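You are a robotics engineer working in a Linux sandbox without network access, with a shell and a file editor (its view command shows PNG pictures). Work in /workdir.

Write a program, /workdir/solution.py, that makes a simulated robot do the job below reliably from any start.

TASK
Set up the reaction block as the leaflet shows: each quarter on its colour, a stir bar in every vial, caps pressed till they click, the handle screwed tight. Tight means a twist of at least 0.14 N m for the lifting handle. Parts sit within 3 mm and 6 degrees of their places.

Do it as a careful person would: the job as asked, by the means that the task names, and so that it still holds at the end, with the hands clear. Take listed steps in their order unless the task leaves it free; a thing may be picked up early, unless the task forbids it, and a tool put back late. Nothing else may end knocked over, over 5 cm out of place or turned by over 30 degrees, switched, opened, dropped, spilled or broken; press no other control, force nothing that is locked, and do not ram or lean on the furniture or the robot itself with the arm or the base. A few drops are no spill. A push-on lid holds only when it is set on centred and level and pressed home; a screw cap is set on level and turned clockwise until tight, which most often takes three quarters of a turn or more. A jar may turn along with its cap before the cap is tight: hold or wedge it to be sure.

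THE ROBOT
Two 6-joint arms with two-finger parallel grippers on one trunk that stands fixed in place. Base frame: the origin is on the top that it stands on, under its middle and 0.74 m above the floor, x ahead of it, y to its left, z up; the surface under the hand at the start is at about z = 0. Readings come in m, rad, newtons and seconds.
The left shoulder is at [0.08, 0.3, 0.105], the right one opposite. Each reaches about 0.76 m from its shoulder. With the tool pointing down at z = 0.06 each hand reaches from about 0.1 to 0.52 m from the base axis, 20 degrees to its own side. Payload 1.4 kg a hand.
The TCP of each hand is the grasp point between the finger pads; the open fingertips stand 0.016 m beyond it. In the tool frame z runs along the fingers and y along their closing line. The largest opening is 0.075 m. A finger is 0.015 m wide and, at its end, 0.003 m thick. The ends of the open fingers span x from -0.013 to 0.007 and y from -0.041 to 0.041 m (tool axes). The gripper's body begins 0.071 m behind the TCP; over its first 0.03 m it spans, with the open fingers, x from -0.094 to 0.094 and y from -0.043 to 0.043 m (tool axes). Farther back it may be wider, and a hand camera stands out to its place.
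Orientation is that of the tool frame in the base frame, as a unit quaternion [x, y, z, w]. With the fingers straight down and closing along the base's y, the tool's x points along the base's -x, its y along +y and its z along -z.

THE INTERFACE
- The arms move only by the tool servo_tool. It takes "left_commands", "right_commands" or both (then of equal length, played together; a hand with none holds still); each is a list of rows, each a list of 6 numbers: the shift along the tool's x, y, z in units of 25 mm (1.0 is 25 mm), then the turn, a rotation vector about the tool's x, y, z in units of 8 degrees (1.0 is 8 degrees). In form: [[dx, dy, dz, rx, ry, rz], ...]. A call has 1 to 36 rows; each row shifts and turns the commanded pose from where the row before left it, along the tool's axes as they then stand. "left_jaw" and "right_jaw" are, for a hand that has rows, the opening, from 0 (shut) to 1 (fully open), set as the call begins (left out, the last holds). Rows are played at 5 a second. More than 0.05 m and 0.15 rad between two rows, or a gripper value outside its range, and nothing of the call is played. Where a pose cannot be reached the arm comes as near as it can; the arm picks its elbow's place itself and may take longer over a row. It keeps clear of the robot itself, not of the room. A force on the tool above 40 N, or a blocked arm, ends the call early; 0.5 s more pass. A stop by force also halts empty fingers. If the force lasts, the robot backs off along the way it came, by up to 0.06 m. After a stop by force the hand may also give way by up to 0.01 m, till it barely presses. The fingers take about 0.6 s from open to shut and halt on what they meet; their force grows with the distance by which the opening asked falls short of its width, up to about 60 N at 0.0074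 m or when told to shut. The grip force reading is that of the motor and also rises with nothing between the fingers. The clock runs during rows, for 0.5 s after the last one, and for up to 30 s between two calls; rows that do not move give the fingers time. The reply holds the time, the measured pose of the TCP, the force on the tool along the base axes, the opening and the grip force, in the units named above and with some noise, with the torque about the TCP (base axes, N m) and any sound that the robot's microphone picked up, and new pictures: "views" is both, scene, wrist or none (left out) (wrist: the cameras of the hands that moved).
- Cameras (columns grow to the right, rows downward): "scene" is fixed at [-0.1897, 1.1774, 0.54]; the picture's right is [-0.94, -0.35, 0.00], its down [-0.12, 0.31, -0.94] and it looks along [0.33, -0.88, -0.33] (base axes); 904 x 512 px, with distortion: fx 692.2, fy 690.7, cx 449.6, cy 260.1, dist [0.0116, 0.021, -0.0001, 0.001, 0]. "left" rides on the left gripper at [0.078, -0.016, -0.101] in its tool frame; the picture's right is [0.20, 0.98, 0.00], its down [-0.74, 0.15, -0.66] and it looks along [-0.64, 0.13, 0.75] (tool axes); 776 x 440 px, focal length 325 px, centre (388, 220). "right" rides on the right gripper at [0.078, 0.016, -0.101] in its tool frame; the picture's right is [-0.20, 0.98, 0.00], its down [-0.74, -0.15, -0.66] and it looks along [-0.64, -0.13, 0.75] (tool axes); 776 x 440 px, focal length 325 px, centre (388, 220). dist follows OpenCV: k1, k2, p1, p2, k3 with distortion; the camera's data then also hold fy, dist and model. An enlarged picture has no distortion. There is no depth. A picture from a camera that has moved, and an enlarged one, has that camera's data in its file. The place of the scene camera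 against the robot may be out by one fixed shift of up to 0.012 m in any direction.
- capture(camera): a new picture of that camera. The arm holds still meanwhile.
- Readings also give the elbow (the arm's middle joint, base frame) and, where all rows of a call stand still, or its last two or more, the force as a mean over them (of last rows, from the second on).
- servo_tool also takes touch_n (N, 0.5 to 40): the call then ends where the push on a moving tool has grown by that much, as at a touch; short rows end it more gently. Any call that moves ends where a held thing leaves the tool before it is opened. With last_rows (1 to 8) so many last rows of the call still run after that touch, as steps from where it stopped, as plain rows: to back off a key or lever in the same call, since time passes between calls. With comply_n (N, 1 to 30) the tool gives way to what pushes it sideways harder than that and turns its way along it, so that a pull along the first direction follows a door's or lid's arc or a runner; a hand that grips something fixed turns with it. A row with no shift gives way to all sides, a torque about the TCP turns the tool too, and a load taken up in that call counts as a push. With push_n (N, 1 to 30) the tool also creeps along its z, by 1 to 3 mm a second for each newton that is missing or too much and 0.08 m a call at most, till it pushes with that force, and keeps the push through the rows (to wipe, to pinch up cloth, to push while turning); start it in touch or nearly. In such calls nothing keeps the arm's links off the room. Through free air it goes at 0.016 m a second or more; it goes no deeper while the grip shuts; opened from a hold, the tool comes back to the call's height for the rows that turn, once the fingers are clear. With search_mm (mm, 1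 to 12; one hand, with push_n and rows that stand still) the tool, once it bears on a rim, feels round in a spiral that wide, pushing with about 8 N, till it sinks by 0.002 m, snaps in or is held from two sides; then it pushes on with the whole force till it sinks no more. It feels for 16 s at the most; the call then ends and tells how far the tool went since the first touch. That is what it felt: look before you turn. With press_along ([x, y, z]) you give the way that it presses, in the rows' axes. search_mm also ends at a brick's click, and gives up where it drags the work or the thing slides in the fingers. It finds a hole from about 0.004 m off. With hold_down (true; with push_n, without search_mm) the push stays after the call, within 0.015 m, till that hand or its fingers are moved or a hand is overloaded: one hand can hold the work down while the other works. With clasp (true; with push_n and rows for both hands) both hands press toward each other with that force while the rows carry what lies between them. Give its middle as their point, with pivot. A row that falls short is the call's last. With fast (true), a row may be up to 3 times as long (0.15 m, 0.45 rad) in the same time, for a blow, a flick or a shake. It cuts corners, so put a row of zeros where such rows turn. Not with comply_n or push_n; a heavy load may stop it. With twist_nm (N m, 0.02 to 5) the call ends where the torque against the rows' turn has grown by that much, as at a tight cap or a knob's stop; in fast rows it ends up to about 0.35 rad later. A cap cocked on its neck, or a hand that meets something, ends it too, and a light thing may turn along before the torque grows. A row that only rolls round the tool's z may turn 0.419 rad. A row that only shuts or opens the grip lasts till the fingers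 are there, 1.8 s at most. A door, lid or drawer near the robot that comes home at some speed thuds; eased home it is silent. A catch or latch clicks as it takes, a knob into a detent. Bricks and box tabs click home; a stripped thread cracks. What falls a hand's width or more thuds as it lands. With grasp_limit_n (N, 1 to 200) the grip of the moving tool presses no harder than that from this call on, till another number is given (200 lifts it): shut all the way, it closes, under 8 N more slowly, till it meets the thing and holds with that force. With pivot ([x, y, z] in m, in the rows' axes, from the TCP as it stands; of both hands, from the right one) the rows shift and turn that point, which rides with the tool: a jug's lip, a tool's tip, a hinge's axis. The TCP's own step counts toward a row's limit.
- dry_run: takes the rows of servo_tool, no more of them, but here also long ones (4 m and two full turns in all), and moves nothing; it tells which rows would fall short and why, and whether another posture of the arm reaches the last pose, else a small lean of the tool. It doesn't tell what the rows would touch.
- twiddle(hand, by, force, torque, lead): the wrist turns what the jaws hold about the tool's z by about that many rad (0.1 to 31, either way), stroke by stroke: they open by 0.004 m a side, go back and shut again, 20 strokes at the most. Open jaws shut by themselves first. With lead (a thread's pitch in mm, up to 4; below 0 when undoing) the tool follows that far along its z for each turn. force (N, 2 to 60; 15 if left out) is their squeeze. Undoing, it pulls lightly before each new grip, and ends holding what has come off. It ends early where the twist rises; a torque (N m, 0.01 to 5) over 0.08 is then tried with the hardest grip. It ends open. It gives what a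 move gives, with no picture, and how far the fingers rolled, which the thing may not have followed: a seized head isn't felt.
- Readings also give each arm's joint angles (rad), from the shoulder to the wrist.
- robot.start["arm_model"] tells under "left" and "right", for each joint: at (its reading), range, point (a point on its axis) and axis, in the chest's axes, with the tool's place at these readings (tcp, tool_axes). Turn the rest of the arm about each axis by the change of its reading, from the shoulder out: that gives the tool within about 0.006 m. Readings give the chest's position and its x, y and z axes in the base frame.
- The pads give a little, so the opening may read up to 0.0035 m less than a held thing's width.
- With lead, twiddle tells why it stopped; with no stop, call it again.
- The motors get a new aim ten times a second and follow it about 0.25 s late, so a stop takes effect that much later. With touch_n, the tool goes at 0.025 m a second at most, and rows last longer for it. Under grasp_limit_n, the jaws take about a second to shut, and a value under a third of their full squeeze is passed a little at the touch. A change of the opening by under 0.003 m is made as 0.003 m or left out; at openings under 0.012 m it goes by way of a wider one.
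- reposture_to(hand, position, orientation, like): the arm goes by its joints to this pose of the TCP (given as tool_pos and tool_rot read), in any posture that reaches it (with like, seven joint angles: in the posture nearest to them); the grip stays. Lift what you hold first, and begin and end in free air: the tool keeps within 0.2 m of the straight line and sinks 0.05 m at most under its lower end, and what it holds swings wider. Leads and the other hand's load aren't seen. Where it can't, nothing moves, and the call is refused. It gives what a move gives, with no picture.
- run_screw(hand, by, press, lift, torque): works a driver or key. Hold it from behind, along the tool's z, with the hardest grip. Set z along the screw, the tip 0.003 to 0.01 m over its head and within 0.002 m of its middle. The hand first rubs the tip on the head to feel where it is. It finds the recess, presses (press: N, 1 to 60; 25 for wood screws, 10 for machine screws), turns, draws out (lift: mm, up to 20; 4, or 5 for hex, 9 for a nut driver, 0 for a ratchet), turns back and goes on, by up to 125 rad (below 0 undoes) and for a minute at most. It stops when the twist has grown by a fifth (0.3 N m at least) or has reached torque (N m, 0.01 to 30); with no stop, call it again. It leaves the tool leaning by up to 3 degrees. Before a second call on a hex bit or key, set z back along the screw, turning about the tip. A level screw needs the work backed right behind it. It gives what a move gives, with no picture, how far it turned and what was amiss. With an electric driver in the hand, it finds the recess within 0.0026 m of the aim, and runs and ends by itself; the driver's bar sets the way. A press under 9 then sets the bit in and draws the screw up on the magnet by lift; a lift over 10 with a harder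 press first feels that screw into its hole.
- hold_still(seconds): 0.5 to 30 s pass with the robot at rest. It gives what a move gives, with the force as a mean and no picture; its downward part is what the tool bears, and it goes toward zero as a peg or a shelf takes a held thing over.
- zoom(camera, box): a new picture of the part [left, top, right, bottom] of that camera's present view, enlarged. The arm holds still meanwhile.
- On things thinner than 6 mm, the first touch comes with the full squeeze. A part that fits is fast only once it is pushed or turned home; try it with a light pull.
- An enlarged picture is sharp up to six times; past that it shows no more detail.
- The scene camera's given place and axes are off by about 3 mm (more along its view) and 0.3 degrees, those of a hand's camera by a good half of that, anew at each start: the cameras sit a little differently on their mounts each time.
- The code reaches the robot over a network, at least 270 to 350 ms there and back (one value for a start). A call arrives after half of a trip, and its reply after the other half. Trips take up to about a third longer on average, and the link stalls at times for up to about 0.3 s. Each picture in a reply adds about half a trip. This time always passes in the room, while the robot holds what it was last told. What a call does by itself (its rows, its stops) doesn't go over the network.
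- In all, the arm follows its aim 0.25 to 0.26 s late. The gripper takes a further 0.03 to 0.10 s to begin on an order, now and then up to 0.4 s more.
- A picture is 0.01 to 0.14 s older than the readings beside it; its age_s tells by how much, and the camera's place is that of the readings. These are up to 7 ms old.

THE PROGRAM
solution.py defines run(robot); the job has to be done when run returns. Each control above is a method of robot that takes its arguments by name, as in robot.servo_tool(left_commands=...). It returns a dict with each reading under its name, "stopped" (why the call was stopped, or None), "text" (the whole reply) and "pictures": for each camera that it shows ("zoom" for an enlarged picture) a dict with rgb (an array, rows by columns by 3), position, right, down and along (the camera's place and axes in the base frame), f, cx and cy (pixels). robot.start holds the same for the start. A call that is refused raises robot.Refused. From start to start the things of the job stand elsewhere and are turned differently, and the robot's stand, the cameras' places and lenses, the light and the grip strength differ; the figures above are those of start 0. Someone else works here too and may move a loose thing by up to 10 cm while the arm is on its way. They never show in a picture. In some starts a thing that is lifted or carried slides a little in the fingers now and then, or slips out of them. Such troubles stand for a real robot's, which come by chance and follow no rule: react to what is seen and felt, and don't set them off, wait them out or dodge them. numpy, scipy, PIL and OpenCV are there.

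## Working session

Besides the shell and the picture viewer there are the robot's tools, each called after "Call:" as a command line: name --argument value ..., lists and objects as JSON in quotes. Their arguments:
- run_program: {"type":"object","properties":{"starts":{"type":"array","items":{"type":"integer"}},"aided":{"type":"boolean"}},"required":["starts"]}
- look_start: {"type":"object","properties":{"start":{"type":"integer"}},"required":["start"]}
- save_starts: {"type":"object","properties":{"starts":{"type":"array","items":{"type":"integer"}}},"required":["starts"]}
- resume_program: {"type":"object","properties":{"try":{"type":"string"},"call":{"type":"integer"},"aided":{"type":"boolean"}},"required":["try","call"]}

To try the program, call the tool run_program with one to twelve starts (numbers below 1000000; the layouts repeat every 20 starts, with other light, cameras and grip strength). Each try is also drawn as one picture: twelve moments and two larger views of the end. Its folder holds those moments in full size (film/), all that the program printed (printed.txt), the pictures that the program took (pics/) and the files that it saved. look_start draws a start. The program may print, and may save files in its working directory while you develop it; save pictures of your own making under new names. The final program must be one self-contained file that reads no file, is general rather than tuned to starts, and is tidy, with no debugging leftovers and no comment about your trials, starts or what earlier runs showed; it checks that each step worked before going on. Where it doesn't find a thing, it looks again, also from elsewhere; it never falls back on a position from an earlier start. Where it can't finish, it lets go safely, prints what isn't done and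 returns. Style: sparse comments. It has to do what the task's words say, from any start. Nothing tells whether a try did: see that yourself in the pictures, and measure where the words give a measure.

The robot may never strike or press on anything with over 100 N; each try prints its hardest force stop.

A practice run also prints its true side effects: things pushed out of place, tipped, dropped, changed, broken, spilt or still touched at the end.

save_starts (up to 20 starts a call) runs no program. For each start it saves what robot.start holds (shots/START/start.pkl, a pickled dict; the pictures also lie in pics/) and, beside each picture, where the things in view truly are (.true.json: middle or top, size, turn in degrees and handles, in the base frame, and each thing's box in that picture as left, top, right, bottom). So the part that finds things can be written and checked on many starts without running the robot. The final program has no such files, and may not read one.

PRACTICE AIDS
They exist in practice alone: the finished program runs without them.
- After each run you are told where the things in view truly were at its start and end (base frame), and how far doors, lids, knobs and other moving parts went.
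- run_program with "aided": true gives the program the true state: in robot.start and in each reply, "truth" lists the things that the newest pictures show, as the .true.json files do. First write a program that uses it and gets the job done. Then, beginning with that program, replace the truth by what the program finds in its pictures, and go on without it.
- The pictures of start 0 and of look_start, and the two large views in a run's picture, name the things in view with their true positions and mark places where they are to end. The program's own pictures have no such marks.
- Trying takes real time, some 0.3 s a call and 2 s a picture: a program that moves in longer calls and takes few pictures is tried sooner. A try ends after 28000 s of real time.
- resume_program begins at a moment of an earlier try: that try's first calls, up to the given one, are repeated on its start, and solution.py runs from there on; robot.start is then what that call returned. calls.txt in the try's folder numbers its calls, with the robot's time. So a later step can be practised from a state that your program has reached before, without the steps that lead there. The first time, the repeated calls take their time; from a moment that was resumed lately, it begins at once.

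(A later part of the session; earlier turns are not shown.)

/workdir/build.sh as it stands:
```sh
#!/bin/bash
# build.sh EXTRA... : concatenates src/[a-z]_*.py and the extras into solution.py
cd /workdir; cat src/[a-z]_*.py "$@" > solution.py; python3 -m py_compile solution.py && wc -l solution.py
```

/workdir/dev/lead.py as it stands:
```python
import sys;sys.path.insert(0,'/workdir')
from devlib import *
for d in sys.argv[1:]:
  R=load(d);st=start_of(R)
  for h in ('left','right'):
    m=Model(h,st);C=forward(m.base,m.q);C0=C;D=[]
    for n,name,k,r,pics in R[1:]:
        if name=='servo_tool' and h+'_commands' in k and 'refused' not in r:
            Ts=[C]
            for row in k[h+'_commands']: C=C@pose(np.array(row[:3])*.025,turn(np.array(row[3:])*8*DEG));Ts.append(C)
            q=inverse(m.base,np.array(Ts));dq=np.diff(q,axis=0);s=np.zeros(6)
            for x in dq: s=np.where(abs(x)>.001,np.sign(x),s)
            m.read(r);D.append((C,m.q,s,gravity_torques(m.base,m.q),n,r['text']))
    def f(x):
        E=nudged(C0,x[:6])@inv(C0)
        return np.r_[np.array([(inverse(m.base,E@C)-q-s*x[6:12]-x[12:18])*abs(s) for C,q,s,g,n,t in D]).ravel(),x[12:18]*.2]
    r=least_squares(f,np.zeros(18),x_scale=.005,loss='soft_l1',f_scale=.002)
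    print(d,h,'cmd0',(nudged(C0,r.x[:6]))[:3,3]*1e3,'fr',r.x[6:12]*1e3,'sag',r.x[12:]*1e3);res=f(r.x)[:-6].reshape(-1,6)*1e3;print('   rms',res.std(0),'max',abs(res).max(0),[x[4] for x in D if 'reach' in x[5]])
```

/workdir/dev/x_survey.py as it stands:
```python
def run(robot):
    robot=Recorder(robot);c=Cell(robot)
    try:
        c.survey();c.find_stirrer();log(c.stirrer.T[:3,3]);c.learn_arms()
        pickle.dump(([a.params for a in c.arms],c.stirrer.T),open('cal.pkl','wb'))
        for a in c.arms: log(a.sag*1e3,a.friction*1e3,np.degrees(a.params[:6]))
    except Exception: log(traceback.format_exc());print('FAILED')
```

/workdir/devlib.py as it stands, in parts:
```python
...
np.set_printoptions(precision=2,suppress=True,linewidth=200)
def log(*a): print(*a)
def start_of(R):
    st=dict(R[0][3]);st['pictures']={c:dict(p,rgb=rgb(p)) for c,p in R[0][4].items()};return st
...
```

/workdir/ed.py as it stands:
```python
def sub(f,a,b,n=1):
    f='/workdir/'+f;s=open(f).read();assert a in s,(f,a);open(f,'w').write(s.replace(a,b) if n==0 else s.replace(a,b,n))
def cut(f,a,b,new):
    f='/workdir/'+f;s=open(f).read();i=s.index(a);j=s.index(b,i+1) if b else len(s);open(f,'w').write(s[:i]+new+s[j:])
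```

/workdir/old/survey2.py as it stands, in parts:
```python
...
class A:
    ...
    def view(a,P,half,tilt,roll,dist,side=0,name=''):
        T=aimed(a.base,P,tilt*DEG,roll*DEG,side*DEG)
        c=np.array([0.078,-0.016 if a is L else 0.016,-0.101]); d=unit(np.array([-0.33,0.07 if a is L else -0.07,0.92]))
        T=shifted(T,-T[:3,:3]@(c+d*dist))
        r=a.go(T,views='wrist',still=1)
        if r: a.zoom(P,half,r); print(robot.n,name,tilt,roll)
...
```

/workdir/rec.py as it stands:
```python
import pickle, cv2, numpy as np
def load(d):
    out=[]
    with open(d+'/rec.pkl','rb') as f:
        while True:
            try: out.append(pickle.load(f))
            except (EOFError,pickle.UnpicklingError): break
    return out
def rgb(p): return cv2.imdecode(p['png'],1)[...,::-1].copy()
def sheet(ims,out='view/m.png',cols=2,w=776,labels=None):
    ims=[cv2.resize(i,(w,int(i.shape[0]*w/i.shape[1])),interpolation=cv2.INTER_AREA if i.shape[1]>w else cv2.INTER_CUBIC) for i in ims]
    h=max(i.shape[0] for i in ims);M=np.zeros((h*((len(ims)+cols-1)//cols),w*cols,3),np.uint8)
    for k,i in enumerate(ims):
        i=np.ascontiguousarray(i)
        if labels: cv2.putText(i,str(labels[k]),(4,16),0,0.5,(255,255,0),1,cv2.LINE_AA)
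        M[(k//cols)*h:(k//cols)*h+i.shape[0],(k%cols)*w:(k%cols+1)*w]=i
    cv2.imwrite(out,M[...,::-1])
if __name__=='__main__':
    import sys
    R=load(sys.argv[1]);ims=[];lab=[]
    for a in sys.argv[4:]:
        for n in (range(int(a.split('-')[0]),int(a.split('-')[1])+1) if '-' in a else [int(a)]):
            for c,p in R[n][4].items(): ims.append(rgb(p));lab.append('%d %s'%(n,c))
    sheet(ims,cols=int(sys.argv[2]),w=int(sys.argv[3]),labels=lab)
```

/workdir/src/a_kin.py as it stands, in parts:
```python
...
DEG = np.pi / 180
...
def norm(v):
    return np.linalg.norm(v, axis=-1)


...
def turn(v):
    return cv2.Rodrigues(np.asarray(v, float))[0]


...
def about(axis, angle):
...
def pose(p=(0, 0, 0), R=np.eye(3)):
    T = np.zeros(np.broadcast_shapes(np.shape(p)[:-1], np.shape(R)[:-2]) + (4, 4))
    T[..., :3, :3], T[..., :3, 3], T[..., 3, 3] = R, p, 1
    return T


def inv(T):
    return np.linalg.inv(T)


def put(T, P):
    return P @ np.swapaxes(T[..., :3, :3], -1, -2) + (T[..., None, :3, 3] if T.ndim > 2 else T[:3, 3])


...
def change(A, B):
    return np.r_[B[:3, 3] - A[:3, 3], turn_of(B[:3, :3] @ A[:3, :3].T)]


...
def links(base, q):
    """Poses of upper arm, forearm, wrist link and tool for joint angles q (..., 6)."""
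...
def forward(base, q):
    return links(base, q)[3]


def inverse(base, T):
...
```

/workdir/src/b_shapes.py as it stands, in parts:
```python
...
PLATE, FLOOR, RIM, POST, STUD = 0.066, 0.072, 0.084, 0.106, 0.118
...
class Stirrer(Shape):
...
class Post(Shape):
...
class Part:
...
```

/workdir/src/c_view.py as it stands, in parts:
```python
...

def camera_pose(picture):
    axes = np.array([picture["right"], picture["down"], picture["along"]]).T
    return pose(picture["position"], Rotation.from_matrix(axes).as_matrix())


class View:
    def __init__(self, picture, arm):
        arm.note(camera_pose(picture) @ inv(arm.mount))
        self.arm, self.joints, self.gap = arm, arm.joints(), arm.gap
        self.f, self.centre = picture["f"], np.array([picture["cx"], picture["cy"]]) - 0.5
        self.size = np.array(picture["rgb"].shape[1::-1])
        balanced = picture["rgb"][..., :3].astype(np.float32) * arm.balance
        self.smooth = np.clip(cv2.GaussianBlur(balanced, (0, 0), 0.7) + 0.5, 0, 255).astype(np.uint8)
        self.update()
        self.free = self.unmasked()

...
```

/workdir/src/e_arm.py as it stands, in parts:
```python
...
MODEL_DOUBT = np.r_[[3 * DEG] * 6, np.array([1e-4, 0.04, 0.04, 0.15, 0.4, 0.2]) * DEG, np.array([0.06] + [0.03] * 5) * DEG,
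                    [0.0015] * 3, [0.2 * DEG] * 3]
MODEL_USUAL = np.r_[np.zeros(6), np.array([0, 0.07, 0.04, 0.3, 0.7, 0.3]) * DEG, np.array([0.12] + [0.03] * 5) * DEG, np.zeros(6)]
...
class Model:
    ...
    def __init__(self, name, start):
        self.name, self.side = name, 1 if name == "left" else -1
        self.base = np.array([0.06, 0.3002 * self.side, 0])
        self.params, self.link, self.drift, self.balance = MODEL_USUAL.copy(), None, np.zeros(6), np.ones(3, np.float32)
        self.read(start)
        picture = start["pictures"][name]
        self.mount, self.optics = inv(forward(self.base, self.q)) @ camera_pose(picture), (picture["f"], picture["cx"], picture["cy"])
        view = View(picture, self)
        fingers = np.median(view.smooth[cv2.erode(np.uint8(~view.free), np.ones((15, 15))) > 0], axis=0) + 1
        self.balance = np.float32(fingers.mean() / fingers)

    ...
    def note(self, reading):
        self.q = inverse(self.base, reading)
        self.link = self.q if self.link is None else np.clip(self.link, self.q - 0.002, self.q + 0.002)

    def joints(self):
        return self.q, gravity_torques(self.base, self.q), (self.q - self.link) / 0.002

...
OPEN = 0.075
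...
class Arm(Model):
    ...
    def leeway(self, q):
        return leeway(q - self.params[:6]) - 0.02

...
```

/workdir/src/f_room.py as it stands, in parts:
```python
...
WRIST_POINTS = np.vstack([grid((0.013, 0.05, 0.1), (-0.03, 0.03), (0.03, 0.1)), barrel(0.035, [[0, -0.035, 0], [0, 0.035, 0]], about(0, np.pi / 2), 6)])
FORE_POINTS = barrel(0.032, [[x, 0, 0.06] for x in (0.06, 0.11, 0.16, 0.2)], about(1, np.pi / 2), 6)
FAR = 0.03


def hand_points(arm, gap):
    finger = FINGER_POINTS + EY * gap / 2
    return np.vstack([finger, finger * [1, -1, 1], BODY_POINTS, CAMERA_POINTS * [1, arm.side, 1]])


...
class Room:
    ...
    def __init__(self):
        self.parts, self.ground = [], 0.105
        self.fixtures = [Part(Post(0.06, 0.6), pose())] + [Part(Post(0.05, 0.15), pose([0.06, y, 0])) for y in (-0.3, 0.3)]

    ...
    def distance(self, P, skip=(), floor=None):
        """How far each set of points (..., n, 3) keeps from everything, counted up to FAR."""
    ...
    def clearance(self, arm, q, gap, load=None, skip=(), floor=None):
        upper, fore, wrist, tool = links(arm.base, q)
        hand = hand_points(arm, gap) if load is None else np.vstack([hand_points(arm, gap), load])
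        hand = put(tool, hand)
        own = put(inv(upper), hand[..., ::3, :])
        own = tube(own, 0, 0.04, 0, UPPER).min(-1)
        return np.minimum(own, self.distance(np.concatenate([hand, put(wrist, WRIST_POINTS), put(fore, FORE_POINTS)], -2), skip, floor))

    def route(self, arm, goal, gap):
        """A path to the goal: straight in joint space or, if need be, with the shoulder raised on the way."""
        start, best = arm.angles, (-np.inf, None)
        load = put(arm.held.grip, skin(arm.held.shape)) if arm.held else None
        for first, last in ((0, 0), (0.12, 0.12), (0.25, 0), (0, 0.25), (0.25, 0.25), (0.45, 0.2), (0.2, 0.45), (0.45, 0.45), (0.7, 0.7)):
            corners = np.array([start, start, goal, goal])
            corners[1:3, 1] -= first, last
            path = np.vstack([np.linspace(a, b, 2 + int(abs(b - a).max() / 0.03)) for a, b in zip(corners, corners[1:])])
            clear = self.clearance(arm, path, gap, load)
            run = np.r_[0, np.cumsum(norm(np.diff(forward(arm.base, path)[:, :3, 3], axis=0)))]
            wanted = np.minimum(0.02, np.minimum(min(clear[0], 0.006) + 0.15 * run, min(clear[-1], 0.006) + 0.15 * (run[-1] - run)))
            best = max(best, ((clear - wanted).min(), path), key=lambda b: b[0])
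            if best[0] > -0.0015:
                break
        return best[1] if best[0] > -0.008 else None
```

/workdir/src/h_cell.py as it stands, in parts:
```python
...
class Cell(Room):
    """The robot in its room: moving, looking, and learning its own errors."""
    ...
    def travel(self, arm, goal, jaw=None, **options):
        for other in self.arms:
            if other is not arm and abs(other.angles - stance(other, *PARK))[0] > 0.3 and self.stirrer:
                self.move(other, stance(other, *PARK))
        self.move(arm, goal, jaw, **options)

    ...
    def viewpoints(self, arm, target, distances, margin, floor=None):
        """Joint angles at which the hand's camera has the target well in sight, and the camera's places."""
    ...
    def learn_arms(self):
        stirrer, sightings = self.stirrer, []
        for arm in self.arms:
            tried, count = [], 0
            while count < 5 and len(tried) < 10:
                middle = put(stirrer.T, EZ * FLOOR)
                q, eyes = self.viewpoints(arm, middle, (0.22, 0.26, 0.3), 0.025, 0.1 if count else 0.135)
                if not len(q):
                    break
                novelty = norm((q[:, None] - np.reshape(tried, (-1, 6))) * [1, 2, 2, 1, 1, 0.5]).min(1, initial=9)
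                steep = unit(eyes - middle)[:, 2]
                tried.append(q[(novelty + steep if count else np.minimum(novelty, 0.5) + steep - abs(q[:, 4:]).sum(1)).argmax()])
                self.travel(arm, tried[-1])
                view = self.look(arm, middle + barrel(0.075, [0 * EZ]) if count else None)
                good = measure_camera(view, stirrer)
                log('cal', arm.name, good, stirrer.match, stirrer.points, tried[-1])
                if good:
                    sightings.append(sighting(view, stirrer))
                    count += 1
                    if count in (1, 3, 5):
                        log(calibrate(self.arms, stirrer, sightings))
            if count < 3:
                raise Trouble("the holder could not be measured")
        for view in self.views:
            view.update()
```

```bash
cd /workdir && python3 - <<'E'
from ed import *
cut('src/c_view.py','def camera_pose','class View','')
sub('src/c_view.py','        arm.note(camera_pose(picture) @ inv(arm.mount))\n','')
cut('src/e_arm.py','        self.base = np.array([0.06','    def joints(self)','''        self.base = np.array([0.06, 0.3 * self.side, 0])
        self.mount = pose([0.0776, -0.016 * self.side, -0.101], about(2, (90 - 11.72 * self.side) * DEG) @ about(0, -41.07 * DEG))
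        self.params, self.link, self.drift, self.balance = MODEL_USUAL.copy(), None, np.zeros(6), np.ones(3, np.float32)
        self.read(start)
        picture = start["pictures"][name]
        self.optics, view = (picture["f"], picture["cx"], picture["cy"]), View(picture, self)
        fingers = np.median(view.smooth[cv2.erode(np.uint8(~view.free), np.ones((15, 15))) > 0], axis=0) + 1
        self.balance = np.float32(fingers.mean() / fingers)

    def read(self, reply):
        a = reply[self.name + "_joint angles"]
        self.q = np.array([-self.side * a[0], a[1], a[3], a[4], self.side * (a[5] - np.pi / 2), -self.side * a[6]])
        self.link = self.q if self.link is None else np.clip(self.link, self.q - 0.002, self.q + 0.002)
        self.gap = reply[self.name + "_finger_gap"]
        self.wrench = np.r_[reply[self.name + "_force"], reply[self.name + "_wrist_torque"]]

''')
sub('src/e_arm.py','[0.0015] * 3, [0.2 * DEG] * 3]','[0.0015] * 3, [0.25 * DEG] * 3]')
sub('src/f_room.py','''        for first, last in ((0, 0), (0.12, 0.12), (0.25, 0), (0, 0.25), (0.25, 0.25), (0.45, 0.2), (0.2, 0.45), (0.45, 0.45), (0.7, 0.7)):
            corners = np.array([start, start, goal, goal])
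            corners[1:3, 1] -= first, last
''','''        raised = [[q - [0, lift, 0, 0, 0, 0] for lift in (0, 0.12, 0.25, 0.45)] + [np.r_[q[0], HIGH_POSTURE, q[5]]] for q in (start, goal)]
        ways = sorted(itertools.product(range(5), repeat=2), key=sum)
        for corners in [[start, raised[0][i], raised[1][j], goal] for i, j in ways] + [[start, *raised[0][2::2], *raised[1][:1:-2], goal]]:
            if arm.leeway(np.array(corners))[:].min() < min(arm.leeway(start), arm.leeway(goal), 0):
                continue
''')
sub('src/f_room.py','np.array(corners))[:].min()','np.array(corners)).min()')
sub('src/f_room.py','FAR = 0.03\n','FAR = 0.03\nHIGH_POSTURE = [-0.2, 1.45, 1.3, 0]\n')
sub('src/f_room.py','[0.06, y, 0])) for y','[0.06, y, 0])) for y')
sub('src/h_cell.py','''                self.travel(arm, tried[-1])
''','''                if self.route(arm, tried[-1], OPEN) is None:
                    continue
                self.travel(arm, tried[-1])
''')
sub('devlib.py','def log(','''def camera_pose(picture):
    axes = np.array([picture["right"], picture["down"], picture["along"]]).T
    return pose(picture["position"], Rotation.from_matrix(axes).as_matrix())
def log(''')
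E
python3 dev/lead.py runs/009_start1 runs/009_start4; python3 - <<'E'
from devlib import *
R=load('runs/009_start3');st=start_of(R)
class Fake: start=st
c=Cell(Fake);a=c.arms[1];print([change(x.mount,inv(x.tool)@camera_pose(st['pictures'][x.name]))*1e3 for x in c.arms]);a.read(R[48][3]);print(forward(a.base,np.r_[0,HIGH_POSTURE,0]))
c.stirrer=Part(Stirrer(),pose([.289,.069,0]));c.parts=[c.stirrer]
q,e=c.viewpoints(a,np.array([.289,.069,FLOOR]),(.22,.26,.3),.025,.1)
bad=[g for g in q if c.route(a,g,OPEN) is None];print(len(q),len(bad))
E
```

```text
runs/009_start1 left cmd0 [394.97 295.59 112.55] fr [4.71 2.95 8.08 7.09 4.17 8.07] sag [-0.    0.76 -0.18 -2.32  1.06 -0.25]
   rms [4.14 4.   4.1  3.45 3.46 5.22] max [ 9.16  8.12  8.01  7.28  9.57 11.98] []
runs/009_start1 right cmd0 [ 398.26 -294.14  119.5 ] fr [5.01 6.75 7.1  5.14 5.25 7.51] sag [-0.   -0.31  3.09 -2.88  1.76  1.72]
   rms [2.88 4.41 3.04 3.67 4.33 3.62] max [ 6.77 11.23  7.62  9.42 10.18  7.32] []
runs/009_start4 left cmd0 [397.01 295.95 111.87] fr [4.4  6.01 7.35 5.26 4.02 5.25] sag [ 0.    0.23 -0.73  1.69  1.36 -1.11]
   rms [2.57 3.31 3.66 3.35 1.67 2.8 ] max [5.3  7.85 9.36 7.44 4.81 7.85] []
runs/009_start4 right cmd0 [ 396.71 -294.93  118.66] fr [1.74 6.54 9.23 6.21 1.92 6.66] sag [ 0.    0.25  1.   -1.43  2.23  0.31]
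   rms [2.67 3.69 2.47 1.66 3.3  4.41] max [ 4.64  7.26  4.7   3.36  7.26 11.32] []
[array([  1.85,  -0.89,  -0.49,   0.83, -14.15,  -0.63]), array([  0.87,  -0.09,  -2.74,  -0.86, -13.53,  -1.56])]
[[-0.83  0.    0.56  0.34]
 [ 0.    1.    0.   -0.3 ]
 [-0.56  0.   -0.83  0.27]
 [ 0.    0.    0.    1.  ]]
173 50
```

```bash
cd /workdir && python3 - <<'E'
from devlib import *
R=load('runs/009_start3');st=start_of(R)
class Fake: start=st
c=Cell(Fake);a=c.arms[1];a.read(R[48][3])
c.stirrer=Part(Stirrer(),pose([.289,.069,0]));c.parts=[c.stirrer]
s=a.angles;h=np.r_[s[0],HIGH_POSTURE,s[5]];p=np.linspace(s,h,12);print(s,c.clearance(a,p,OPEN)*1e3)
upper,fore,wrist,tool=links(a.base,p)
for nm,P in (('hand',put(tool,hand_points(a,OPEN))),('wrist',put(wrist,WRIST_POINTS)),('fore',put(fore,FORE_POINTS))): print(nm,c.distance(P)*1e3)
p=np.linspace(h,np.r_[1.29,HIGH_POSTURE,-1.11],12);print(c.clearance(a,p,OPEN)*1e3,forward(a.base,p)[:,:3,3][::4])
E
```

```text
[ 1.29 -0.06  1.83  0.86 -0.47  1.65] [ 26.67  21.79  14.82   7.3   -0.78  -9.44 -18.66 -28.43 -38.7  -49.22 -55.24 -56.74]
hand [ 26.67  21.79  14.82   7.3   -0.78  -9.44 -18.66 -28.43 -38.7  -49.22 -55.24 -56.74]
wrist [30. 30. 30. 30. 30. 30. 30. 30. 30. 30. 30. 30.]
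fore [30. 30. 30. 30. 30. 30. 30. 30. 30. 30. 30. 30.]
[-56.74 -58.24 -31.44  -4.85  -2.24   1.38  11.98  15.47   6.86  -0.52   0.71   9.63] [[ 0.1   0.02  0.3 ]
 [ 0.11 -0.02  0.28]
 [ 0.15 -0.03  0.28]]
```

```bash
cd /workdir && python3 - <<'E'
from ed import *
cut('src/f_room.py','        raised = [[','            if arm.leeway','''        raised = [[q - [q[0] * swing, lift, 0, 0, 0, 0] for swing, lift in ((0, 0), (0, 0.12), (0, 0.25), (0, 0.45), (0.3, 0.25))]
                  + [np.r_[0.7 * q[0], HIGH_POSTURE, q[5]]] for q in (start, goal)]
        ways = [[raised[0][i], raised[1][j]] for i, j in sorted(itertools.product(range(6), repeat=2), key=sum)]
        for way in ways + [[raised[0][i], raised[0][5], raised[1][5], raised[1][i]] for i in (1, 2, 4)]:
            corners = [start, *way, goal]
''')
sub('src/f_room.py','[Part(Post(0.06, 0.6), pose())] + ','[Part(Post(0.06, 0.08), pose()), Part(Post(0.045, 0.6), pose())]\n        self.fixtures += ')
E
python3 - <<'E'
from devlib import *
R=load('runs/009_start3');st=start_of(R)
class Fake: start=st
c=Cell(Fake);a=c.arms[1];a.read(R[48][3])
c.stirrer=Part(Stirrer(),pose([.289,.069,0]));c.parts=[c.stirrer]
q,e=c.viewpoints(a,np.array([.289,.069,FLOOR]),(.22,.26,.3),.025,.1)
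import time;t=time.time()
bad=[g for g in q if c.route(a,g,OPEN) is None];print(len(q),len(bad),time.time()-t)
E
./build.sh src/dbg.py dev/x_survey.py
```

```text
191 0 7.40044903755188
967 solution.py
```

Call:
run_program --starts '[3,10,11,12,13,15,16,17,18,19]' --aided true

```text
start 3: the program ran to its end; ended at 128 s after 53 calls; force stops 0; side effects: none; picture: runs/010_start3/film.png
truly, at the start (base frame, m): round stirrer middle [0.267, 0.069, 0.059], turned -91.0 degrees; insulating ring middle [0.38, 0.422, 0.02], turned -23.0 degrees; red quarter block middle [0.4, 0.25, 0.023], turned -90.0 degrees; glass vial middle [0.144, -0.072, 0.013], turned 95.0 degrees; short stir bar middle [0.236, -0.079, 0.018], turned -91.0 degrees; yellow quarter block middle [0.235, 0.43, 0.023], turned -90.0 degrees; glass vial middle [0.281, -0.324, 0.037], turned 167.0 degrees; short stir bar middle [0.234, -0.149, 0.018], turned -91.0 degrees; green quarter block middle [0.24, 0.24, 0.023], turned -90.0 degrees; glass vial middle [0.429, -0.375, 0.013], turned 1.0 degrees; blue quarter block middle [0.235, 0.335, 0.023], turned -90.0 degrees; glass vial middle [0.307, -0.138, 0.037], turned 18.0 degrees; short stir bar middle [0.231, -0.289, 0.018], turned -91.0 degrees; temperature probe middle [0.314, 0.209, 0.056], turned -90.0 degrees; vial cap middle [0.347, -0.073, 0.012], turned 50.0 degrees; vial cap middle [0.267, -0.275, 0.012], turned 78.0 degrees
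truly, at the end (base frame, m): round stirrer middle [0.267, 0.069, 0.059], turned -91.0 degrees; insulating ring middle [0.38, 0.422, 0.02], turned -23.0 degrees; red quarter block middle [0.4, 0.25, 0.023], turned -90.0 degrees; glass vial middle [0.144, -0.072, 0.013], turned 95.0 degrees; short stir bar middle [0.236, -0.079, 0.018], turned -91.0 degrees; yellow quarter block middle [0.235, 0.43, 0.023], turned -90.0 degrees; glass vial middle [0.281, -0.324, 0.037], turned 167.0 degrees; short stir bar middle [0.234, -0.149, 0.018], turned -91.0 degrees; green quarter block middle [0.24, 0.24, 0.023], turned -90.0 degrees; glass vial middle [0.429, -0.375, 0.013], turned 1.0 degrees; short stir bar middle [0.233, -0.219, 0.018], turned -91.0 degrees; blue quarter block middle [0.235, 0.335, 0.023], turned -90.0 degrees; glass vial middle [0.307, -0.138, 0.037], turned 18.0 degrees; short stir bar middle [0.231, -0.289, 0.018], turned -91.0 degrees; temperature probe middle [0.314, 0.209, 0.056], turned -90.0 degrees; vial cap middle [0.347, -0.073, 0.012], turned 50.0 degrees

start 10: the program ran to its end; ended at 124 s after 53 calls; force stops 0; side effects: none; picture: runs/010_start10/film.png
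truly, at the start (base frame, m): round stirrer middle [0.316, 0.174, 0.059], turned -88.0 degrees; insulating ring middle [0.422, 0.523, 0.02], turned 77.0 degrees; red quarter block middle [0.45, 0.35, 0.023], turned -90.0 degrees; glass vial middle [0.549, -0.11, 0.013], turned 93.0 degrees; short stir bar middle [0.285, 0.015, 0.018], turned -90.0 degrees; yellow quarter block middle [0.251, 0.556, 0.023], turned 35.0 degrees; glass vial middle [0.41, -0.272, 0.031], turned 76.0 degrees; short stir bar middle [0.285, -0.055, 0.018], turned -90.0 degrees; green quarter block middle [0.29, 0.34, 0.023], turned -90.0 degrees; blue quarter block middle [0.285, 0.435, 0.023], turned -90.0 degrees; glass vial middle [0.477, -0.014, 0.037], turned 31.0 degrees; temperature probe middle [0.364, 0.309, 0.056], turned -90.0 degrees; vial cap middle [0.33, 0.045, 0.012], turned 98.0 degrees; vial cap middle [0.341, -0.043, 0.012], turned 6.0 degrees; vial cap middle [0.411, -0.138, 0.012], turned 178.0 degrees; vial cap middle [0.292, -0.277, 0.006], turned -84.0 degrees
truly, at the end (base frame, m): round stirrer middle [0.316, 0.174, 0.059], turned -88.0 degrees; insulating ring middle [0.422, 0.523, 0.02], turned 77.0 degrees; red quarter block middle [0.45, 0.35, 0.023], turned -90.0 degrees; glass vial middle [0.549, -0.11, 0.013], turned 93.0 degrees; short stir bar middle [0.285, 0.015, 0.018], turned -90.0 degrees; yellow quarter block middle [0.251, 0.556, 0.023], turned 35.0 degrees; glass vial middle [0.41, -0.272, 0.031], turned 76.0 degrees; short stir bar middle [0.285, -0.055, 0.018], turned -90.0 degrees; green quarter block middle [0.29, 0.34, 0.023], turned -90.0 degrees; short stir bar middle [0.285, -0.125, 0.018], turned -90.0 degrees; blue quarter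 block middle [0.285, 0.435, 0.023], turned -90.0 degrees; glass vial middle [0.477, -0.014, 0.037], turned 31.0 degrees; short stir bar middle [0.285, -0.195, 0.018], turned -90.0 degrees; temperature probe middle [0.364, 0.309, 0.056], turned -90.0 degrees; vial cap middle [0.33, 0.045, 0.012], turned 98.0 degrees; vial cap middle [0.341, -0.043, 0.012], turned 6.0 degrees

start 11: the program ran to its end; ended at 130 s after 53 calls; force stops 0; side effects: none; picture: runs/010_start11/film.png
truly, at the start (base frame, m): round stirrer middle [0.326, 0.07, 0.059], turned -90.0 degrees; insulating ring middle [0.49, 0.402, 0.02], turned -96.0 degrees; red quarter block middle [0.45, 0.25, 0.023], turned -90.0 degrees; glass vial middle [0.407, -0.101, 0.037], turned 176.0 degrees; short stir bar middle [0.285, -0.085, 0.018], turned -90.0 degrees; yellow quarter block middle [0.285, 0.43, 0.023], turned -90.0 degrees; glass vial middle [0.47, -0.378, 0.013], turned -178.0 degrees; short stir bar middle [0.285, -0.155, 0.018], turned -90.0 degrees; glass vial middle [0.373, -0.285, 0.037], turned 93.0 degrees; short stir bar middle [0.285, -0.225, 0.018], turned -90.0 degrees; glass vial middle [0.266, -0.381, 0.031], turned -30.0 degrees; short stir bar middle [0.285, -0.295, 0.018], turned -90.0 degrees; temperature probe middle [0.364, 0.209, 0.056], turned -90.0 degrees; vial cap middle [0.385, -0.05, 0.012], turned 171.0 degrees; vial cap middle [0.359, -0.215, 0.012], turned 35.0 degrees; vial cap middle [0.491, -0.17, 0.012], turned 70.0 degrees
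truly, at the end (base frame, m): round stirrer middle [0.326, 0.07, 0.059], turned -90.0 degrees; insulating ring middle [0.49, 0.402, 0.02], turned -96.0 degrees; red quarter block middle [0.45, 0.25, 0.023], turned -90.0 degrees; glass vial middle [0.407, -0.101, 0.037], turned 176.0 degrees; short stir bar middle [0.285, -0.085, 0.018], turned -90.0 degrees; yellow quarter block middle [0.285, 0.43, 0.023], turned -90.0 degrees; glass vial middle [0.47, -0.378, 0.013], turned -178.0 degrees; short stir bar middle [0.285, -0.155, 0.018], turned -90.0 degrees; green quarter block middle [0.251, 0.217, 0.023], turned -83.0 degrees; glass vial middle [0.373, -0.285, 0.037], turned 93.0 degrees; short stir bar middle [0.285, -0.225, 0.018], turned -90.0 degrees; blue quarter block middle [0.286, 0.309, 0.023], turned -127.0 degrees; glass vial middle [0.266, -0.381, 0.031], turned -30.0 degrees; short stir bar middle [0.285, -0.295, 0.018], turned -90.0 degrees; temperature probe middle [0.364, 0.209, 0.056], turned -90.0 degrees; vial cap middle [0.385, -0.05, 0.012], turned 171.0 degrees

start 12: the program ran to its end; ended at 127 s after 53 calls; force stops 0; side effects: none; picture: runs/010_start12/film.png
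truly, at the start (base frame, m): round stirrer middle [0.334, 0.069, 0.059], turned -96.0 degrees; insulating ring middle [0.456, 0.433, 0.02], turned -53.0 degrees; red quarter block middle [0.45, 0.25, 0.023], turned -90.0 degrees; glass vial middle [0.414, -0.09, 0.037], turned -114.0 degrees; yellow quarter block middle [0.27, 0.48, 0.023], turned 109.0 degrees; glass vial middle [0.542, -0.25, 0.013], turned 96.0 degrees; green quarter block middle [0.29, 0.24, 0.023], turned -90.0 degrees; glass vial middle [0.384, -0.381, 0.031], turned 143.0 degrees; blue quarter block middle [0.285, 0.335, 0.023], turned -90.0 degrees; glass vial middle [0.444, -0.263, 0.037], turned -171.0 degrees; temperature probe middle [0.364, 0.209, 0.056], turned -90.0 degrees; vial cap middle [0.481, -0.181, 0.012], turned 134.0 degrees; vial cap middle [0.439, -0.353, 0.009], turned -105.0 degrees; vial cap middle [0.248, -0.363, 0.006], turned 153.0 degrees; lifting handle middle [0.379, 0.251, 0.043], turned 114.0 degrees; block board middle [0.37, 0.33, 0.018], turned -90.0 degrees
truly, at the end (base frame, m): round stirrer middle [0.334, 0.069, 0.059], turned -96.0 degrees; insulating ring middle [0.456, 0.433, 0.02], turned -53.0 degrees; red quarter block middle [0.45, 0.25, 0.023], turned -90.0 degrees; glass vial middle [0.414, -0.09, 0.037], turned -114.0 degrees; short stir bar middle [0.285, -0.085, 0.018], turned -90.0 degrees; yellow quarter block middle [0.27, 0.48, 0.023], turned 109.0 degrees; glass vial middle [0.542, -0.25, 0.013], turned 96.0 degrees; short stir bar middle [0.285, -0.155, 0.018], turned -90.0 degrees; green quarter block middle [0.29, 0.24, 0.023], turned -90.0 degrees; glass vial middle [0.384, -0.381, 0.031], turned 143.0 degrees; short stir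 bar middle [0.285, -0.225, 0.018], turned -90.0 degrees; blue quarter block middle [0.285, 0.335, 0.023], turned -90.0 degrees; glass vial middle [0.444, -0.263, 0.037], turned -171.0 degrees; short stir bar middle [0.285, -0.295, 0.018], turned -90.0 degrees; temperature probe middle [0.364, 0.209, 0.056], turned -90.0 degrees; vial cap middle [0.322, -0.072, 0.012], turned 169.0 degrees

start 13: the program ran to its end; ended at 122 s after 53 calls; force stops 0; side effects: none; picture: runs/010_start13/film.png
truly, at the start (base frame, m): round stirrer middle [0.308, 0.122, 0.059], turned -94.0 degrees; insulating ring middle [0.425, 0.499, 0.02], turned -92.0 degrees; red quarter block middle [0.46, 0.366, 0.023], turned -15.0 degrees; glass vial middle [0.455, -0.035, 0.037], turned -90.0 degrees; yellow quarter block middle [0.275, 0.52, 0.023], turned -165.0 degrees; glass vial middle [0.374, -0.232, 0.037], turned -62.0 degrees; green quarter block middle [0.301, 0.288, 0.023], turned -88.0 degrees; glass vial middle [0.361, -0.326, 0.031], turned -175.0 degrees; blue quarter block middle [0.294, 0.383, 0.023], turned -88.0 degrees; glass vial middle [0.499, -0.28, 0.037], turned 63.0 degrees; temperature probe middle [0.376, 0.26, 0.056], turned -88.0 degrees; vial cap middle [0.235, -0.208, 0.011], turned -102.0 degrees; vial cap middle [0.417, -0.33, 0.006], turned 16.0 degrees; vial cap middle [0.397, -0.116, 0.012], turned 71.0 degrees; lifting handle middle [0.357, 0.36, 0.043], turned 42.0 degrees; block board middle [0.379, 0.381, 0.018], turned -88.0 degrees
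truly, at the end (base frame, m): round stirrer middle [0.308, 0.122, 0.059], turned -94.0 degrees; insulating ring middle [0.425, 0.499, 0.02], turned -92.0 degrees; red quarter block middle [0.46, 0.366, 0.023], turned -15.0 degrees; glass vial middle [0.455, -0.035, 0.037], turned -90.0 degrees; short stir bar middle [0.285, -0.035, 0.018], turned -90.0 degrees; yellow quarter block middle [0.275, 0.52, 0.023], turned -165.0 degrees; glass vial middle [0.374, -0.232, 0.037], turned -62.0 degrees; short stir bar middle [0.285, -0.105, 0.018], turned -90.0 degrees; green quarter block middle [0.301, 0.288, 0.023], turned -88.0 degrees; glass vial middle [0.361, -0.326, 0.031], turned -175.0 degrees; short stir bar middle [0.285, -0.175, 0.018], turned -90.0 degrees; blue quarter block middle [0.294, 0.383, 0.023], turned -88.0 degrees; glass vial middle [0.499, -0.28, 0.037], turned 63.0 degrees; short stir bar middle [0.285, -0.245, 0.018], turned -90.0 degrees; temperature probe middle [0.376, 0.26, 0.056], turned -88.0 degrees; vial cap middle [0.367, -0.009, 0.012], turned 132.0 degrees

start 15: the program ran to its end; ended at 125 s after 53 calls; force stops 0; side effects: none; picture: runs/010_start15/film.png
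truly, at the start (base frame, m): round stirrer middle [0.198, 0.019, 0.059], turned -84.0 degrees; insulating ring middle [0.333, 0.361, 0.02], turned -81.0 degrees; red quarter block middle [0.357, 0.2, 0.023], turned -179.0 degrees; glass vial middle [0.442, -0.308, 0.013], turned -82.0 degrees; yellow quarter block middle [0.19, 0.454, 0.02], turned 33.0 degrees; glass vial middle [0.312, -0.187, 0.037], turned -8.0 degrees; short stir bar middle [0.185, -0.205, 0.018], turned -90.0 degrees; green quarter block middle [0.148, 0.177, 0.023], turned 126.0 degrees; glass vial middle [0.399, -0.238, 0.037], turned -128.0 degrees; short stir bar middle [0.185, -0.275, 0.018], turned -90.0 degrees; blue quarter block middle [0.185, 0.285, 0.023], turned -90.0 degrees; glass vial middle [0.396, -0.425, 0.031], turned -95.0 degrees; short stir bar middle [0.185, -0.345, 0.018], turned -90.0 degrees; temperature probe middle [0.264, 0.159, 0.056], turned -90.0 degrees; vial cap middle [0.27, -0.135, 0.012], turned -90.0 degrees; vial cap middle [0.288, -0.434, 0.006], turned -122.0 degrees
truly, at the end (base frame, m): round stirrer middle [0.233, 0.03, 0.059], turned -86.0 degrees; insulating ring middle [0.333, 0.361, 0.02], turned -81.0 degrees; red quarter block middle [0.357, 0.2, 0.023], turned -179.0 degrees; glass vial middle [0.442, -0.308, 0.013], turned -82.0 degrees; short stir bar middle [0.185, -0.135, 0.018], turned -90.0 degrees; yellow quarter block middle [0.19, 0.454, 0.02], turned 33.0 degrees; glass vial middle [0.312, -0.187, 0.037], turned -8.0 degrees; short stir bar middle [0.185, -0.205, 0.018], turned -90.0 degrees; green quarter block middle [0.148, 0.177, 0.023], turned 126.0 degrees; glass vial middle [0.399, -0.238, 0.037], turned -128.0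 degrees; short stir bar middle [0.185, -0.275, 0.018], turned -90.0 degrees; blue quarter block middle [0.185, 0.285, 0.023], turned -90.0 degrees; glass vial middle [0.396, -0.425, 0.031], turned -95.0 degrees; short stir bar middle [0.185, -0.345, 0.018], turned -90.0 degrees; temperature probe middle [0.264, 0.159, 0.056], turned -90.0 degrees; vial cap middle [0.27, -0.135, 0.012], turned -90.0 degrees

start 16: the program ran to its end; ended at 125 s after 53 calls; force stops 0; side effects: none; picture: runs/010_start16/film.png
truly, at the start (base frame, m): round stirrer middle [0.308, 0.114, 0.059], turned -88.0 degrees; insulating ring middle [0.493, 0.494, 0.018], turned 54.0 degrees; red quarter block middle [0.451, 0.326, 0.023], turned -44.0 degrees; short stir bar middle [0.285, -0.035, 0.018], turned -90.0 degrees; yellow quarter block middle [0.229, 0.492, 0.021], turned 138.0 degrees; glass vial middle [0.308, -0.325, 0.013], turned 6.0 degrees; short stir bar middle [0.285, -0.105, 0.018], turned -90.0 degrees; green quarter block middle [0.29, 0.29, 0.023], turned -90.0 degrees; glass vial middle [0.345, -0.095, 0.037], turned -178.0 degrees; short stir bar middle [0.285, -0.175, 0.018], turned -90.0 degrees; blue quarter block middle [0.285, 0.385, 0.023], turned -90.0 degrees; glass vial middle [0.449, -0.324, 0.031], turned -127.0 degrees; temperature probe middle [0.364, 0.259, 0.056], turned -90.0 degrees; vial cap middle [0.352, -0.007, 0.012], turned 159.0 degrees; vial cap middle [0.379, -0.3, 0.01], turned 6.0 degrees; vial cap middle [0.246, -0.126, 0.012], turned -3.0 degrees
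truly, at the end (base frame, m): round stirrer middle [0.308, 0.114, 0.059], turned -88.0 degrees; insulating ring middle [0.493, 0.494, 0.018], turned 54.0 degrees; red quarter block middle [0.451, 0.326, 0.023], turned -44.0 degrees; glass vial middle [0.192, -0.237, 0.013], turned -91.0 degrees; short stir bar middle [0.285, -0.035, 0.018], turned -90.0 degrees; yellow quarter block middle [0.229, 0.492, 0.021], turned 138.0 degrees; glass vial middle [0.308, -0.325, 0.013], turned 6.0 degrees; short stir bar middle [0.285, -0.105, 0.018], turned -90.0 degrees; green quarter block middle [0.29, 0.29, 0.023], turned -90.0 degrees; glass vial middle [0.345, -0.095, 0.037], turned -178.0 degrees; short stir bar middle [0.285, -0.175, 0.018], turned -90.0 degrees; blue quarter block middle [0.285, 0.385, 0.023], turned -90.0 degrees; glass vial middle [0.449, -0.324, 0.031], turned -127.0 degrees; short stir bar middle [0.285, -0.245, 0.018], turned -90.0 degrees; temperature probe middle [0.364, 0.259, 0.056], turned -90.0 degrees; vial cap middle [0.352, -0.007, 0.012], turned 159.0 degrees

start 17: the program ran to its end; ended at 127 s after 53 calls; force stops 0; side effects: none; picture: runs/010_start17/film.png
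truly, at the start (base frame, m): round stirrer middle [0.284, 0.011, 0.059], turned -88.0 degrees; insulating ring middle [0.415, 0.409, 0.019], turned -51.0 degrees; red quarter block middle [0.402, 0.245, 0.023], turned 127.0 degrees; glass vial middle [0.431, -0.118, 0.037], turned 121.0 degrees; yellow quarter block middle [0.203, 0.407, 0.023], turned 149.0 degrees; glass vial middle [0.401, -0.166, 0.037], turned 98.0 degrees; green quarter block middle [0.24, 0.19, 0.023], turned -90.0 degrees; glass vial middle [0.372, -0.212, 0.037], turned 118.0 degrees; blue quarter block middle [0.235, 0.285, 0.023], turned -90.0 degrees; glass vial middle [0.364, -0.431, 0.013], turned -12.0 degrees; temperature probe middle [0.314, 0.159, 0.056], turned -90.0 degrees; vial cap middle [0.23, -0.398, 0.01], turned 117.0 degrees; vial cap middle [0.292, -0.267, 0.012], turned 44.0 degrees; vial cap middle [0.327, -0.32, 0.012], turned -179.0 degrees; lifting handle middle [0.304, 0.253, 0.043], turned 30.0 degrees; block board middle [0.32, 0.28, 0.018], turned -90.0 degrees
truly, at the end (base frame, m): round stirrer middle [0.284, 0.011, 0.059], turned -88.0 degrees; insulating ring middle [0.415, 0.409, 0.019], turned -51.0 degrees; red quarter block middle [0.402, 0.245, 0.023], turned 127.0 degrees; glass vial middle [0.431, -0.118, 0.037], turned 121.0 degrees; short stir bar middle [0.235, -0.135, 0.018], turned -90.0 degrees; yellow quarter block middle [0.203, 0.407, 0.023], turned 149.0 degrees; glass vial middle [0.401, -0.166, 0.037], turned 98.0 degrees; short stir bar middle [0.235, -0.205, 0.018], turned -90.0 degrees; green quarter block middle [0.24, 0.19, 0.023], turned -90.0 degrees; glass vial middle [0.372, -0.212, 0.037], turned 118.0 degrees; short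 stir bar middle [0.235, -0.275, 0.018], turned -90.0 degrees; blue quarter block middle [0.235, 0.285, 0.023], turned -90.0 degrees; glass vial middle [0.364, -0.431, 0.013], turned -12.0 degrees; short stir bar middle [0.235, -0.345, 0.018], turned -90.0 degrees; temperature probe middle [0.314, 0.159, 0.056], turned -90.0 degrees; vial cap middle [0.293, -0.136, 0.012], turned -65.0 degrees

start 18: the program ran to its end; ended at 121 s after 53 calls; force stops 0; side effects: none; picture: runs/010_start18/film.png
truly, at the start (base frame, m): round stirrer middle [0.324, 0.163, 0.059], turned -91.0 degrees; insulating ring middle [0.468, 0.526, 0.019], turned 176.0 degrees; red quarter block middle [0.427, 0.377, 0.023], turned 18.0 degrees; glass vial middle [0.496, 0.047, 0.037], turned -66.0 degrees; yellow quarter block middle [0.27, 0.575, 0.023], turned 30.0 degrees; glass vial middle [0.312, -0.28, 0.031], turned 62.0 degrees; short stir bar middle [0.285, -0.055, 0.018], turned -90.0 degrees; green quarter block middle [0.234, 0.302, 0.023], turned -145.0 degrees; glass vial middle [0.245, -0.207, 0.037], turned -31.0 degrees; blue quarter block middle [0.268, 0.424, 0.023], turned -88.0 degrees; glass vial middle [0.49, -0.192, 0.037], turned -3.0 degrees; short stir bar middle [0.285, -0.195, 0.018], turned -90.0 degrees; temperature probe middle [0.35, 0.301, 0.056], turned -88.0 degrees; vial cap middle [0.37, 0.015, 0.012], turned -90.0 degrees; vial cap middle [0.506, -0.091, 0.01], turned -56.0 degrees; vial cap middle [0.247, -0.271, 0.006], turned -88.0 degrees
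truly, at the end (base frame, m): round stirrer middle [0.324, 0.163, 0.059], turned -91.0 degrees; insulating ring middle [0.468, 0.526, 0.019], turned 176.0 degrees; red quarter block middle [0.427, 0.377, 0.023], turned 18.0 degrees; glass vial middle [0.496, 0.047, 0.037], turned -66.0 degrees; short stir bar middle [0.285, 0.015, 0.018], turned -90.0 degrees; yellow quarter block middle [0.27, 0.575, 0.023], turned 30.0 degrees; glass vial middle [0.312, -0.28, 0.031], turned 62.0 degrees; short stir bar middle [0.285, -0.055, 0.018], turned -90.0 degrees; green quarter block middle [0.234, 0.302, 0.023], turned -145.0 degrees; glass vial middle [0.245, -0.207, 0.037], turned -31.0 degrees; short stir bar middle [0.285, -0.125, 0.018], turned -90.0 degrees; blue quarter block middle [0.268, 0.424, 0.023], turned -88.0 degrees; glass vial middle [0.49, -0.192, 0.037], turned -3.0 degrees; short stir bar middle [0.285, -0.195, 0.018], turned -90.0 degrees; temperature probe middle [0.35, 0.301, 0.056], turned -88.0 degrees; vial cap middle [0.37, 0.015, 0.012], turned -90.0 degrees

start 19: the program ran to its end; ended at 125 s after 53 calls; force stops 0; side effects: none; picture: runs/010_start19/film.png
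truly, at the start (base frame, m): round stirrer middle [0.219, -0.035, 0.059], turned -94.0 degrees; insulating ring middle [0.408, 0.335, 0.02], turned -102.0 degrees; red quarter block middle [0.4, 0.15, 0.023], turned -90.0 degrees; glass vial middle [0.498, -0.303, 0.013], turned 90.0 degrees; yellow quarter block middle [0.191, 0.347, 0.023], turned 62.0 degrees; glass vial middle [0.198, -0.282, 0.037], turned -88.0 degrees; green quarter block middle [0.197, 0.141, 0.023], turned 30.0 degrees; glass vial middle [0.353, -0.477, 0.031], turned -83.0 degrees; short stir bar middle [0.235, -0.325, 0.018], turned -90.0 degrees; blue quarter block middle [0.235, 0.235, 0.023], turned -90.0 degrees; glass vial middle [0.369, -0.201, 0.037], turned -39.0 degrees; short stir bar middle [0.235, -0.395, 0.018], turned -90.0 degrees; temperature probe middle [0.314, 0.109, 0.056], turned -90.0 degrees; vial cap middle [0.32, -0.185, 0.012], turned -90.0 degrees; vial cap middle [0.279, -0.271, 0.012], turned 3.0 degrees; vial cap middle [0.186, -0.333, 0.011], turned 52.0 degrees
truly, at the end (base frame, m): round stirrer middle [0.219, -0.035, 0.059], turned -94.0 degrees; insulating ring middle [0.408, 0.335, 0.02], turned -102.0 degrees; red quarter block middle [0.4, 0.15, 0.023], turned -90.0 degrees; glass vial middle [0.498, -0.303, 0.013], turned 90.0 degrees; short stir bar middle [0.235, -0.185, 0.018], turned -90.0 degrees; yellow quarter block middle [0.191, 0.347, 0.023], turned 62.0 degrees; glass vial middle [0.198, -0.282, 0.037], turned -88.0 degrees; green quarter block middle [0.197, 0.141, 0.023], turned 30.0 degrees; glass vial middle [0.353, -0.477, 0.031], turned -83.0 degrees; short stir bar middle [0.235, -0.325, 0.018], turned -90.0 degrees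; blue quarter block middle [0.235, 0.235, 0.023], turned -90.0 degrees; glass vial middle [0.369, -0.201, 0.037], turned -39.0 degrees; short stir bar middle [0.235, -0.395, 0.018], turned -90.0 degrees; temperature probe middle [0.314, 0.109, 0.056], turned -90.0 degrees; vial cap middle [0.32, -0.185, 0.012], turned -90.0 degrees; vial cap middle [0.279, -0.271, 0.012], turned 3.0 degrees
```

```bash
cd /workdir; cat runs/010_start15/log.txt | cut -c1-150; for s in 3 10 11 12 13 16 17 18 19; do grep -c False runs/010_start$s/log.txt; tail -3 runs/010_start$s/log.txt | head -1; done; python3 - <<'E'
from rec import *
R=load('runs/010_start15');last=None
for n,name,k,r,p in R:
    for t in r.get('truth',[]):
        if 'stirrer' in t['name'] and t['centre']!=last: last=t['centre'];print(n,name,last,t['yaw'],R[n-1][3].get('left_tool_pos'),R[n-1][3].get('right_tool_pos'),R[n-1][3].get('clock'))
E
```

```text
[32 60 cpu3] [0.221 0.006 0.   ]
[34 66 cpu3] cal left True 0.8219 215 [-1.102  0.081  1.434  1.452  0.006 -0.033]
[34 66 cpu3] [0.081]
[36 71 cpu3] cal left True 0.8519 196 [-1.157 -1.061  2.415  0.917  0.071 -1.456]
[38 74 cpu3] cal left True 0.8454 214 [-0.481 -0.438  1.977  1.251 -0.592 -0.821]
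[38 74 cpu4] [1.59  3.139 1.928]
[40 81 cpu4] cal left True 0.8574 181 [-1.97  -0.638  2.28   1.241  0.801  0.478]
[42 85 cpu4] cal left True 0.7701 188 [-1.203 -0.257  1.954  1.098  0.045  1.273]
[42 85 cpu4] [10.527  2.521  1.817 53.245 64.842]
[45 97 cpu5] cal right True 0.6653 207 [ 1.146  0.174  1.326  1.467 -0.005  0.031]
[45 97 cpu5] [21.479  4.39   1.215 37.343 48.089  0.531]
[47 102 cpu5] cal right True 0.7971 206 [ 1.134 -0.948  2.523  0.607 -0.05   1.431]
[49 110 cpu5] cal right True 0.79 170 [ 0.499 -0.423  2.123  1.     0.633 -1.939]
[49 110 cpu5] [39.692  9.326  7.251 15.146 20.704  2.804  3.807  1.748]
[51 117 cpu6] cal right True 0.7754 217 [ 0.641 -0.259  1.87   1.092  0.535  0.984]
[53 124 cpu6] cal right True 0.7287 212 [ 1.184 -0.116  1.883  0.94  -0.046 -1.297]
[53 124 cpu6] [47.884 16.326 14.93   5.576  6.328  1.966  1.627  3.222  1.069  1.979]
[53 124 cpu6] [ 1.713  0.954 -2.559  3.742  0.737 -3.252] [4.472 6.961 7.685 4.119 4.75  5.693] [2.806 0.067 1.025 1.135 1.549 0.836]
[53 124 cpu6] [ 3.699 -5.168  1.736 -1.208 -0.984 -0.88 ] [5.725 4.575 7.919 4.485 6.4   7.52 ] [ 1.171 -0.791  0.203 -0.753  1.637  0.225]
0
[53 127 cpu7] [1.934 2.334 1.91  1.571 0.668 0.647 1.455 1.462 1.554 1.906]
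0
[53 123 cpu6] [1.299 1.835 1.946 1.243 2.249 0.533 1.073 1.221 1.544 0.833]
0
[53 130 cpu6] [1.588 4.171 2.041 1.452 1.832 1.71  1.138 2.327 1.548 0.835]
0
[53 126 cpu6] [0.999 0.795 1.122 0.917 1.452 1.317 2.024 1.285 1.659 1.795]
0
[53 121 cpu6] [1.245 1.427 1.132 2.072 1.263 1.253 0.931 0.836 1.941 1.265]
0
[53 124 cpu6] [1.261 1.386 1.452 1.804 1.001 3.421 1.781 0.702 1.55  2.017]
0
[53 126 cpu6] [1.608 1.234 1.361 1.32  1.189 1.804 1.405 0.835 1.143 0.912]
0
[53 120 cpu6] [2.66  1.174 0.934 1.888 1.953 1.893 1.085 1.736 2.524 1.199]
0
[53 124 cpu6] [0.625 1.013 0.628 0.698 0.712 2.992 5.345 2.423 4.378 1.89 ]
0 start [0.198, 0.019, 0.059] -84.0 None None None
39 servo_tool [0.233, 0.03, 0.059] -86.0 None None None
```

```bash
cd /workdir && python3 - <<'E'
from devlib import *
R=load('runs/010_start15');st=start_of(R)
class Fake: start=st
c=Cell(Fake);a=c.arms[0];c.ground=0;c.fixtures=[]
c.parts=[Part(Stirrer(),pose([.22,.021,0],about(2,6*DEG)))]
for n in (35,37,39,41):
    a.read(R[n-2][3]);C=forward(a.base,a.q);Ts=[]
    for row in R[n][2]['left_commands']: C=C@pose(np.array(row[:3])*.025,turn(np.array(row[3:])*8*DEG));Ts.append(C)
    Ts=np.array(Ts);q=inverse(a.base,Ts);P=put(Ts,hand_points(a,OPEN))
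    print(n,'clear',c.clearance(a,q,OPEN).min()*1e3,'low',P[...,2].min(),'tcp dist',norm(Ts[:,:3,3]-[.198,.019,.059]).min(),R[n][3]['clock'],R[n][3]['left_force'],R[n][3]['text'][-150:].replace('\n','|'))
E
```

```text
35 clear 30.0 low 0.14903405982011575 tcp dist 0.14616963112403467 70.8 [-0.8, 0.2, 2.7] ow a turn about the tool's z of: [4.189, -0.524]|chest position: [0.0002, -0.0, 0.105]|chest axes: [[1.0, 0.0, 0.0], [0.0, 1.0, 0.0], [0.0, 0.0, 1.0]]
37 clear 30.0 low 0.15280626018481425 tcp dist 0.18001980723845012 74.1 [-2.2, -1.8, -2.8] ow a turn about the tool's z of: [3.142, -1.222]|chest position: [0.0002, -0.0, 0.105]|chest axes: [[1.0, 0.0, 0.0], [0.0, 1.0, 0.0], [0.0, 0.0, 1.0]]
39 clear 18.2135487690041 low 0.12417773879375513 tcp dist 0.168506601002764 81.2 [-1.7, 1.3, 0.9] ow a turn about the tool's z of: [1.745, -3.142]|chest position: [0.0002, -0.0, 0.105]|chest axes: [[1.0, 0.0, 0.0], [0.0, 1.0, 0.0], [0.0, 0.0, 1.0]]
41 clear 30.0 low 0.13721858913661084 tcp dist 0.11454578758426456 85.3 [-1.7, 2.6, -2.5] ow a turn about the tool's z of: [0.698, -3.665]|chest position: [0.0002, -0.0, 0.105]|chest axes: [[1.0, 0.0, 0.0], [0.0, 1.0, 0.0], [0.0, 0.0, 1.0]]
```

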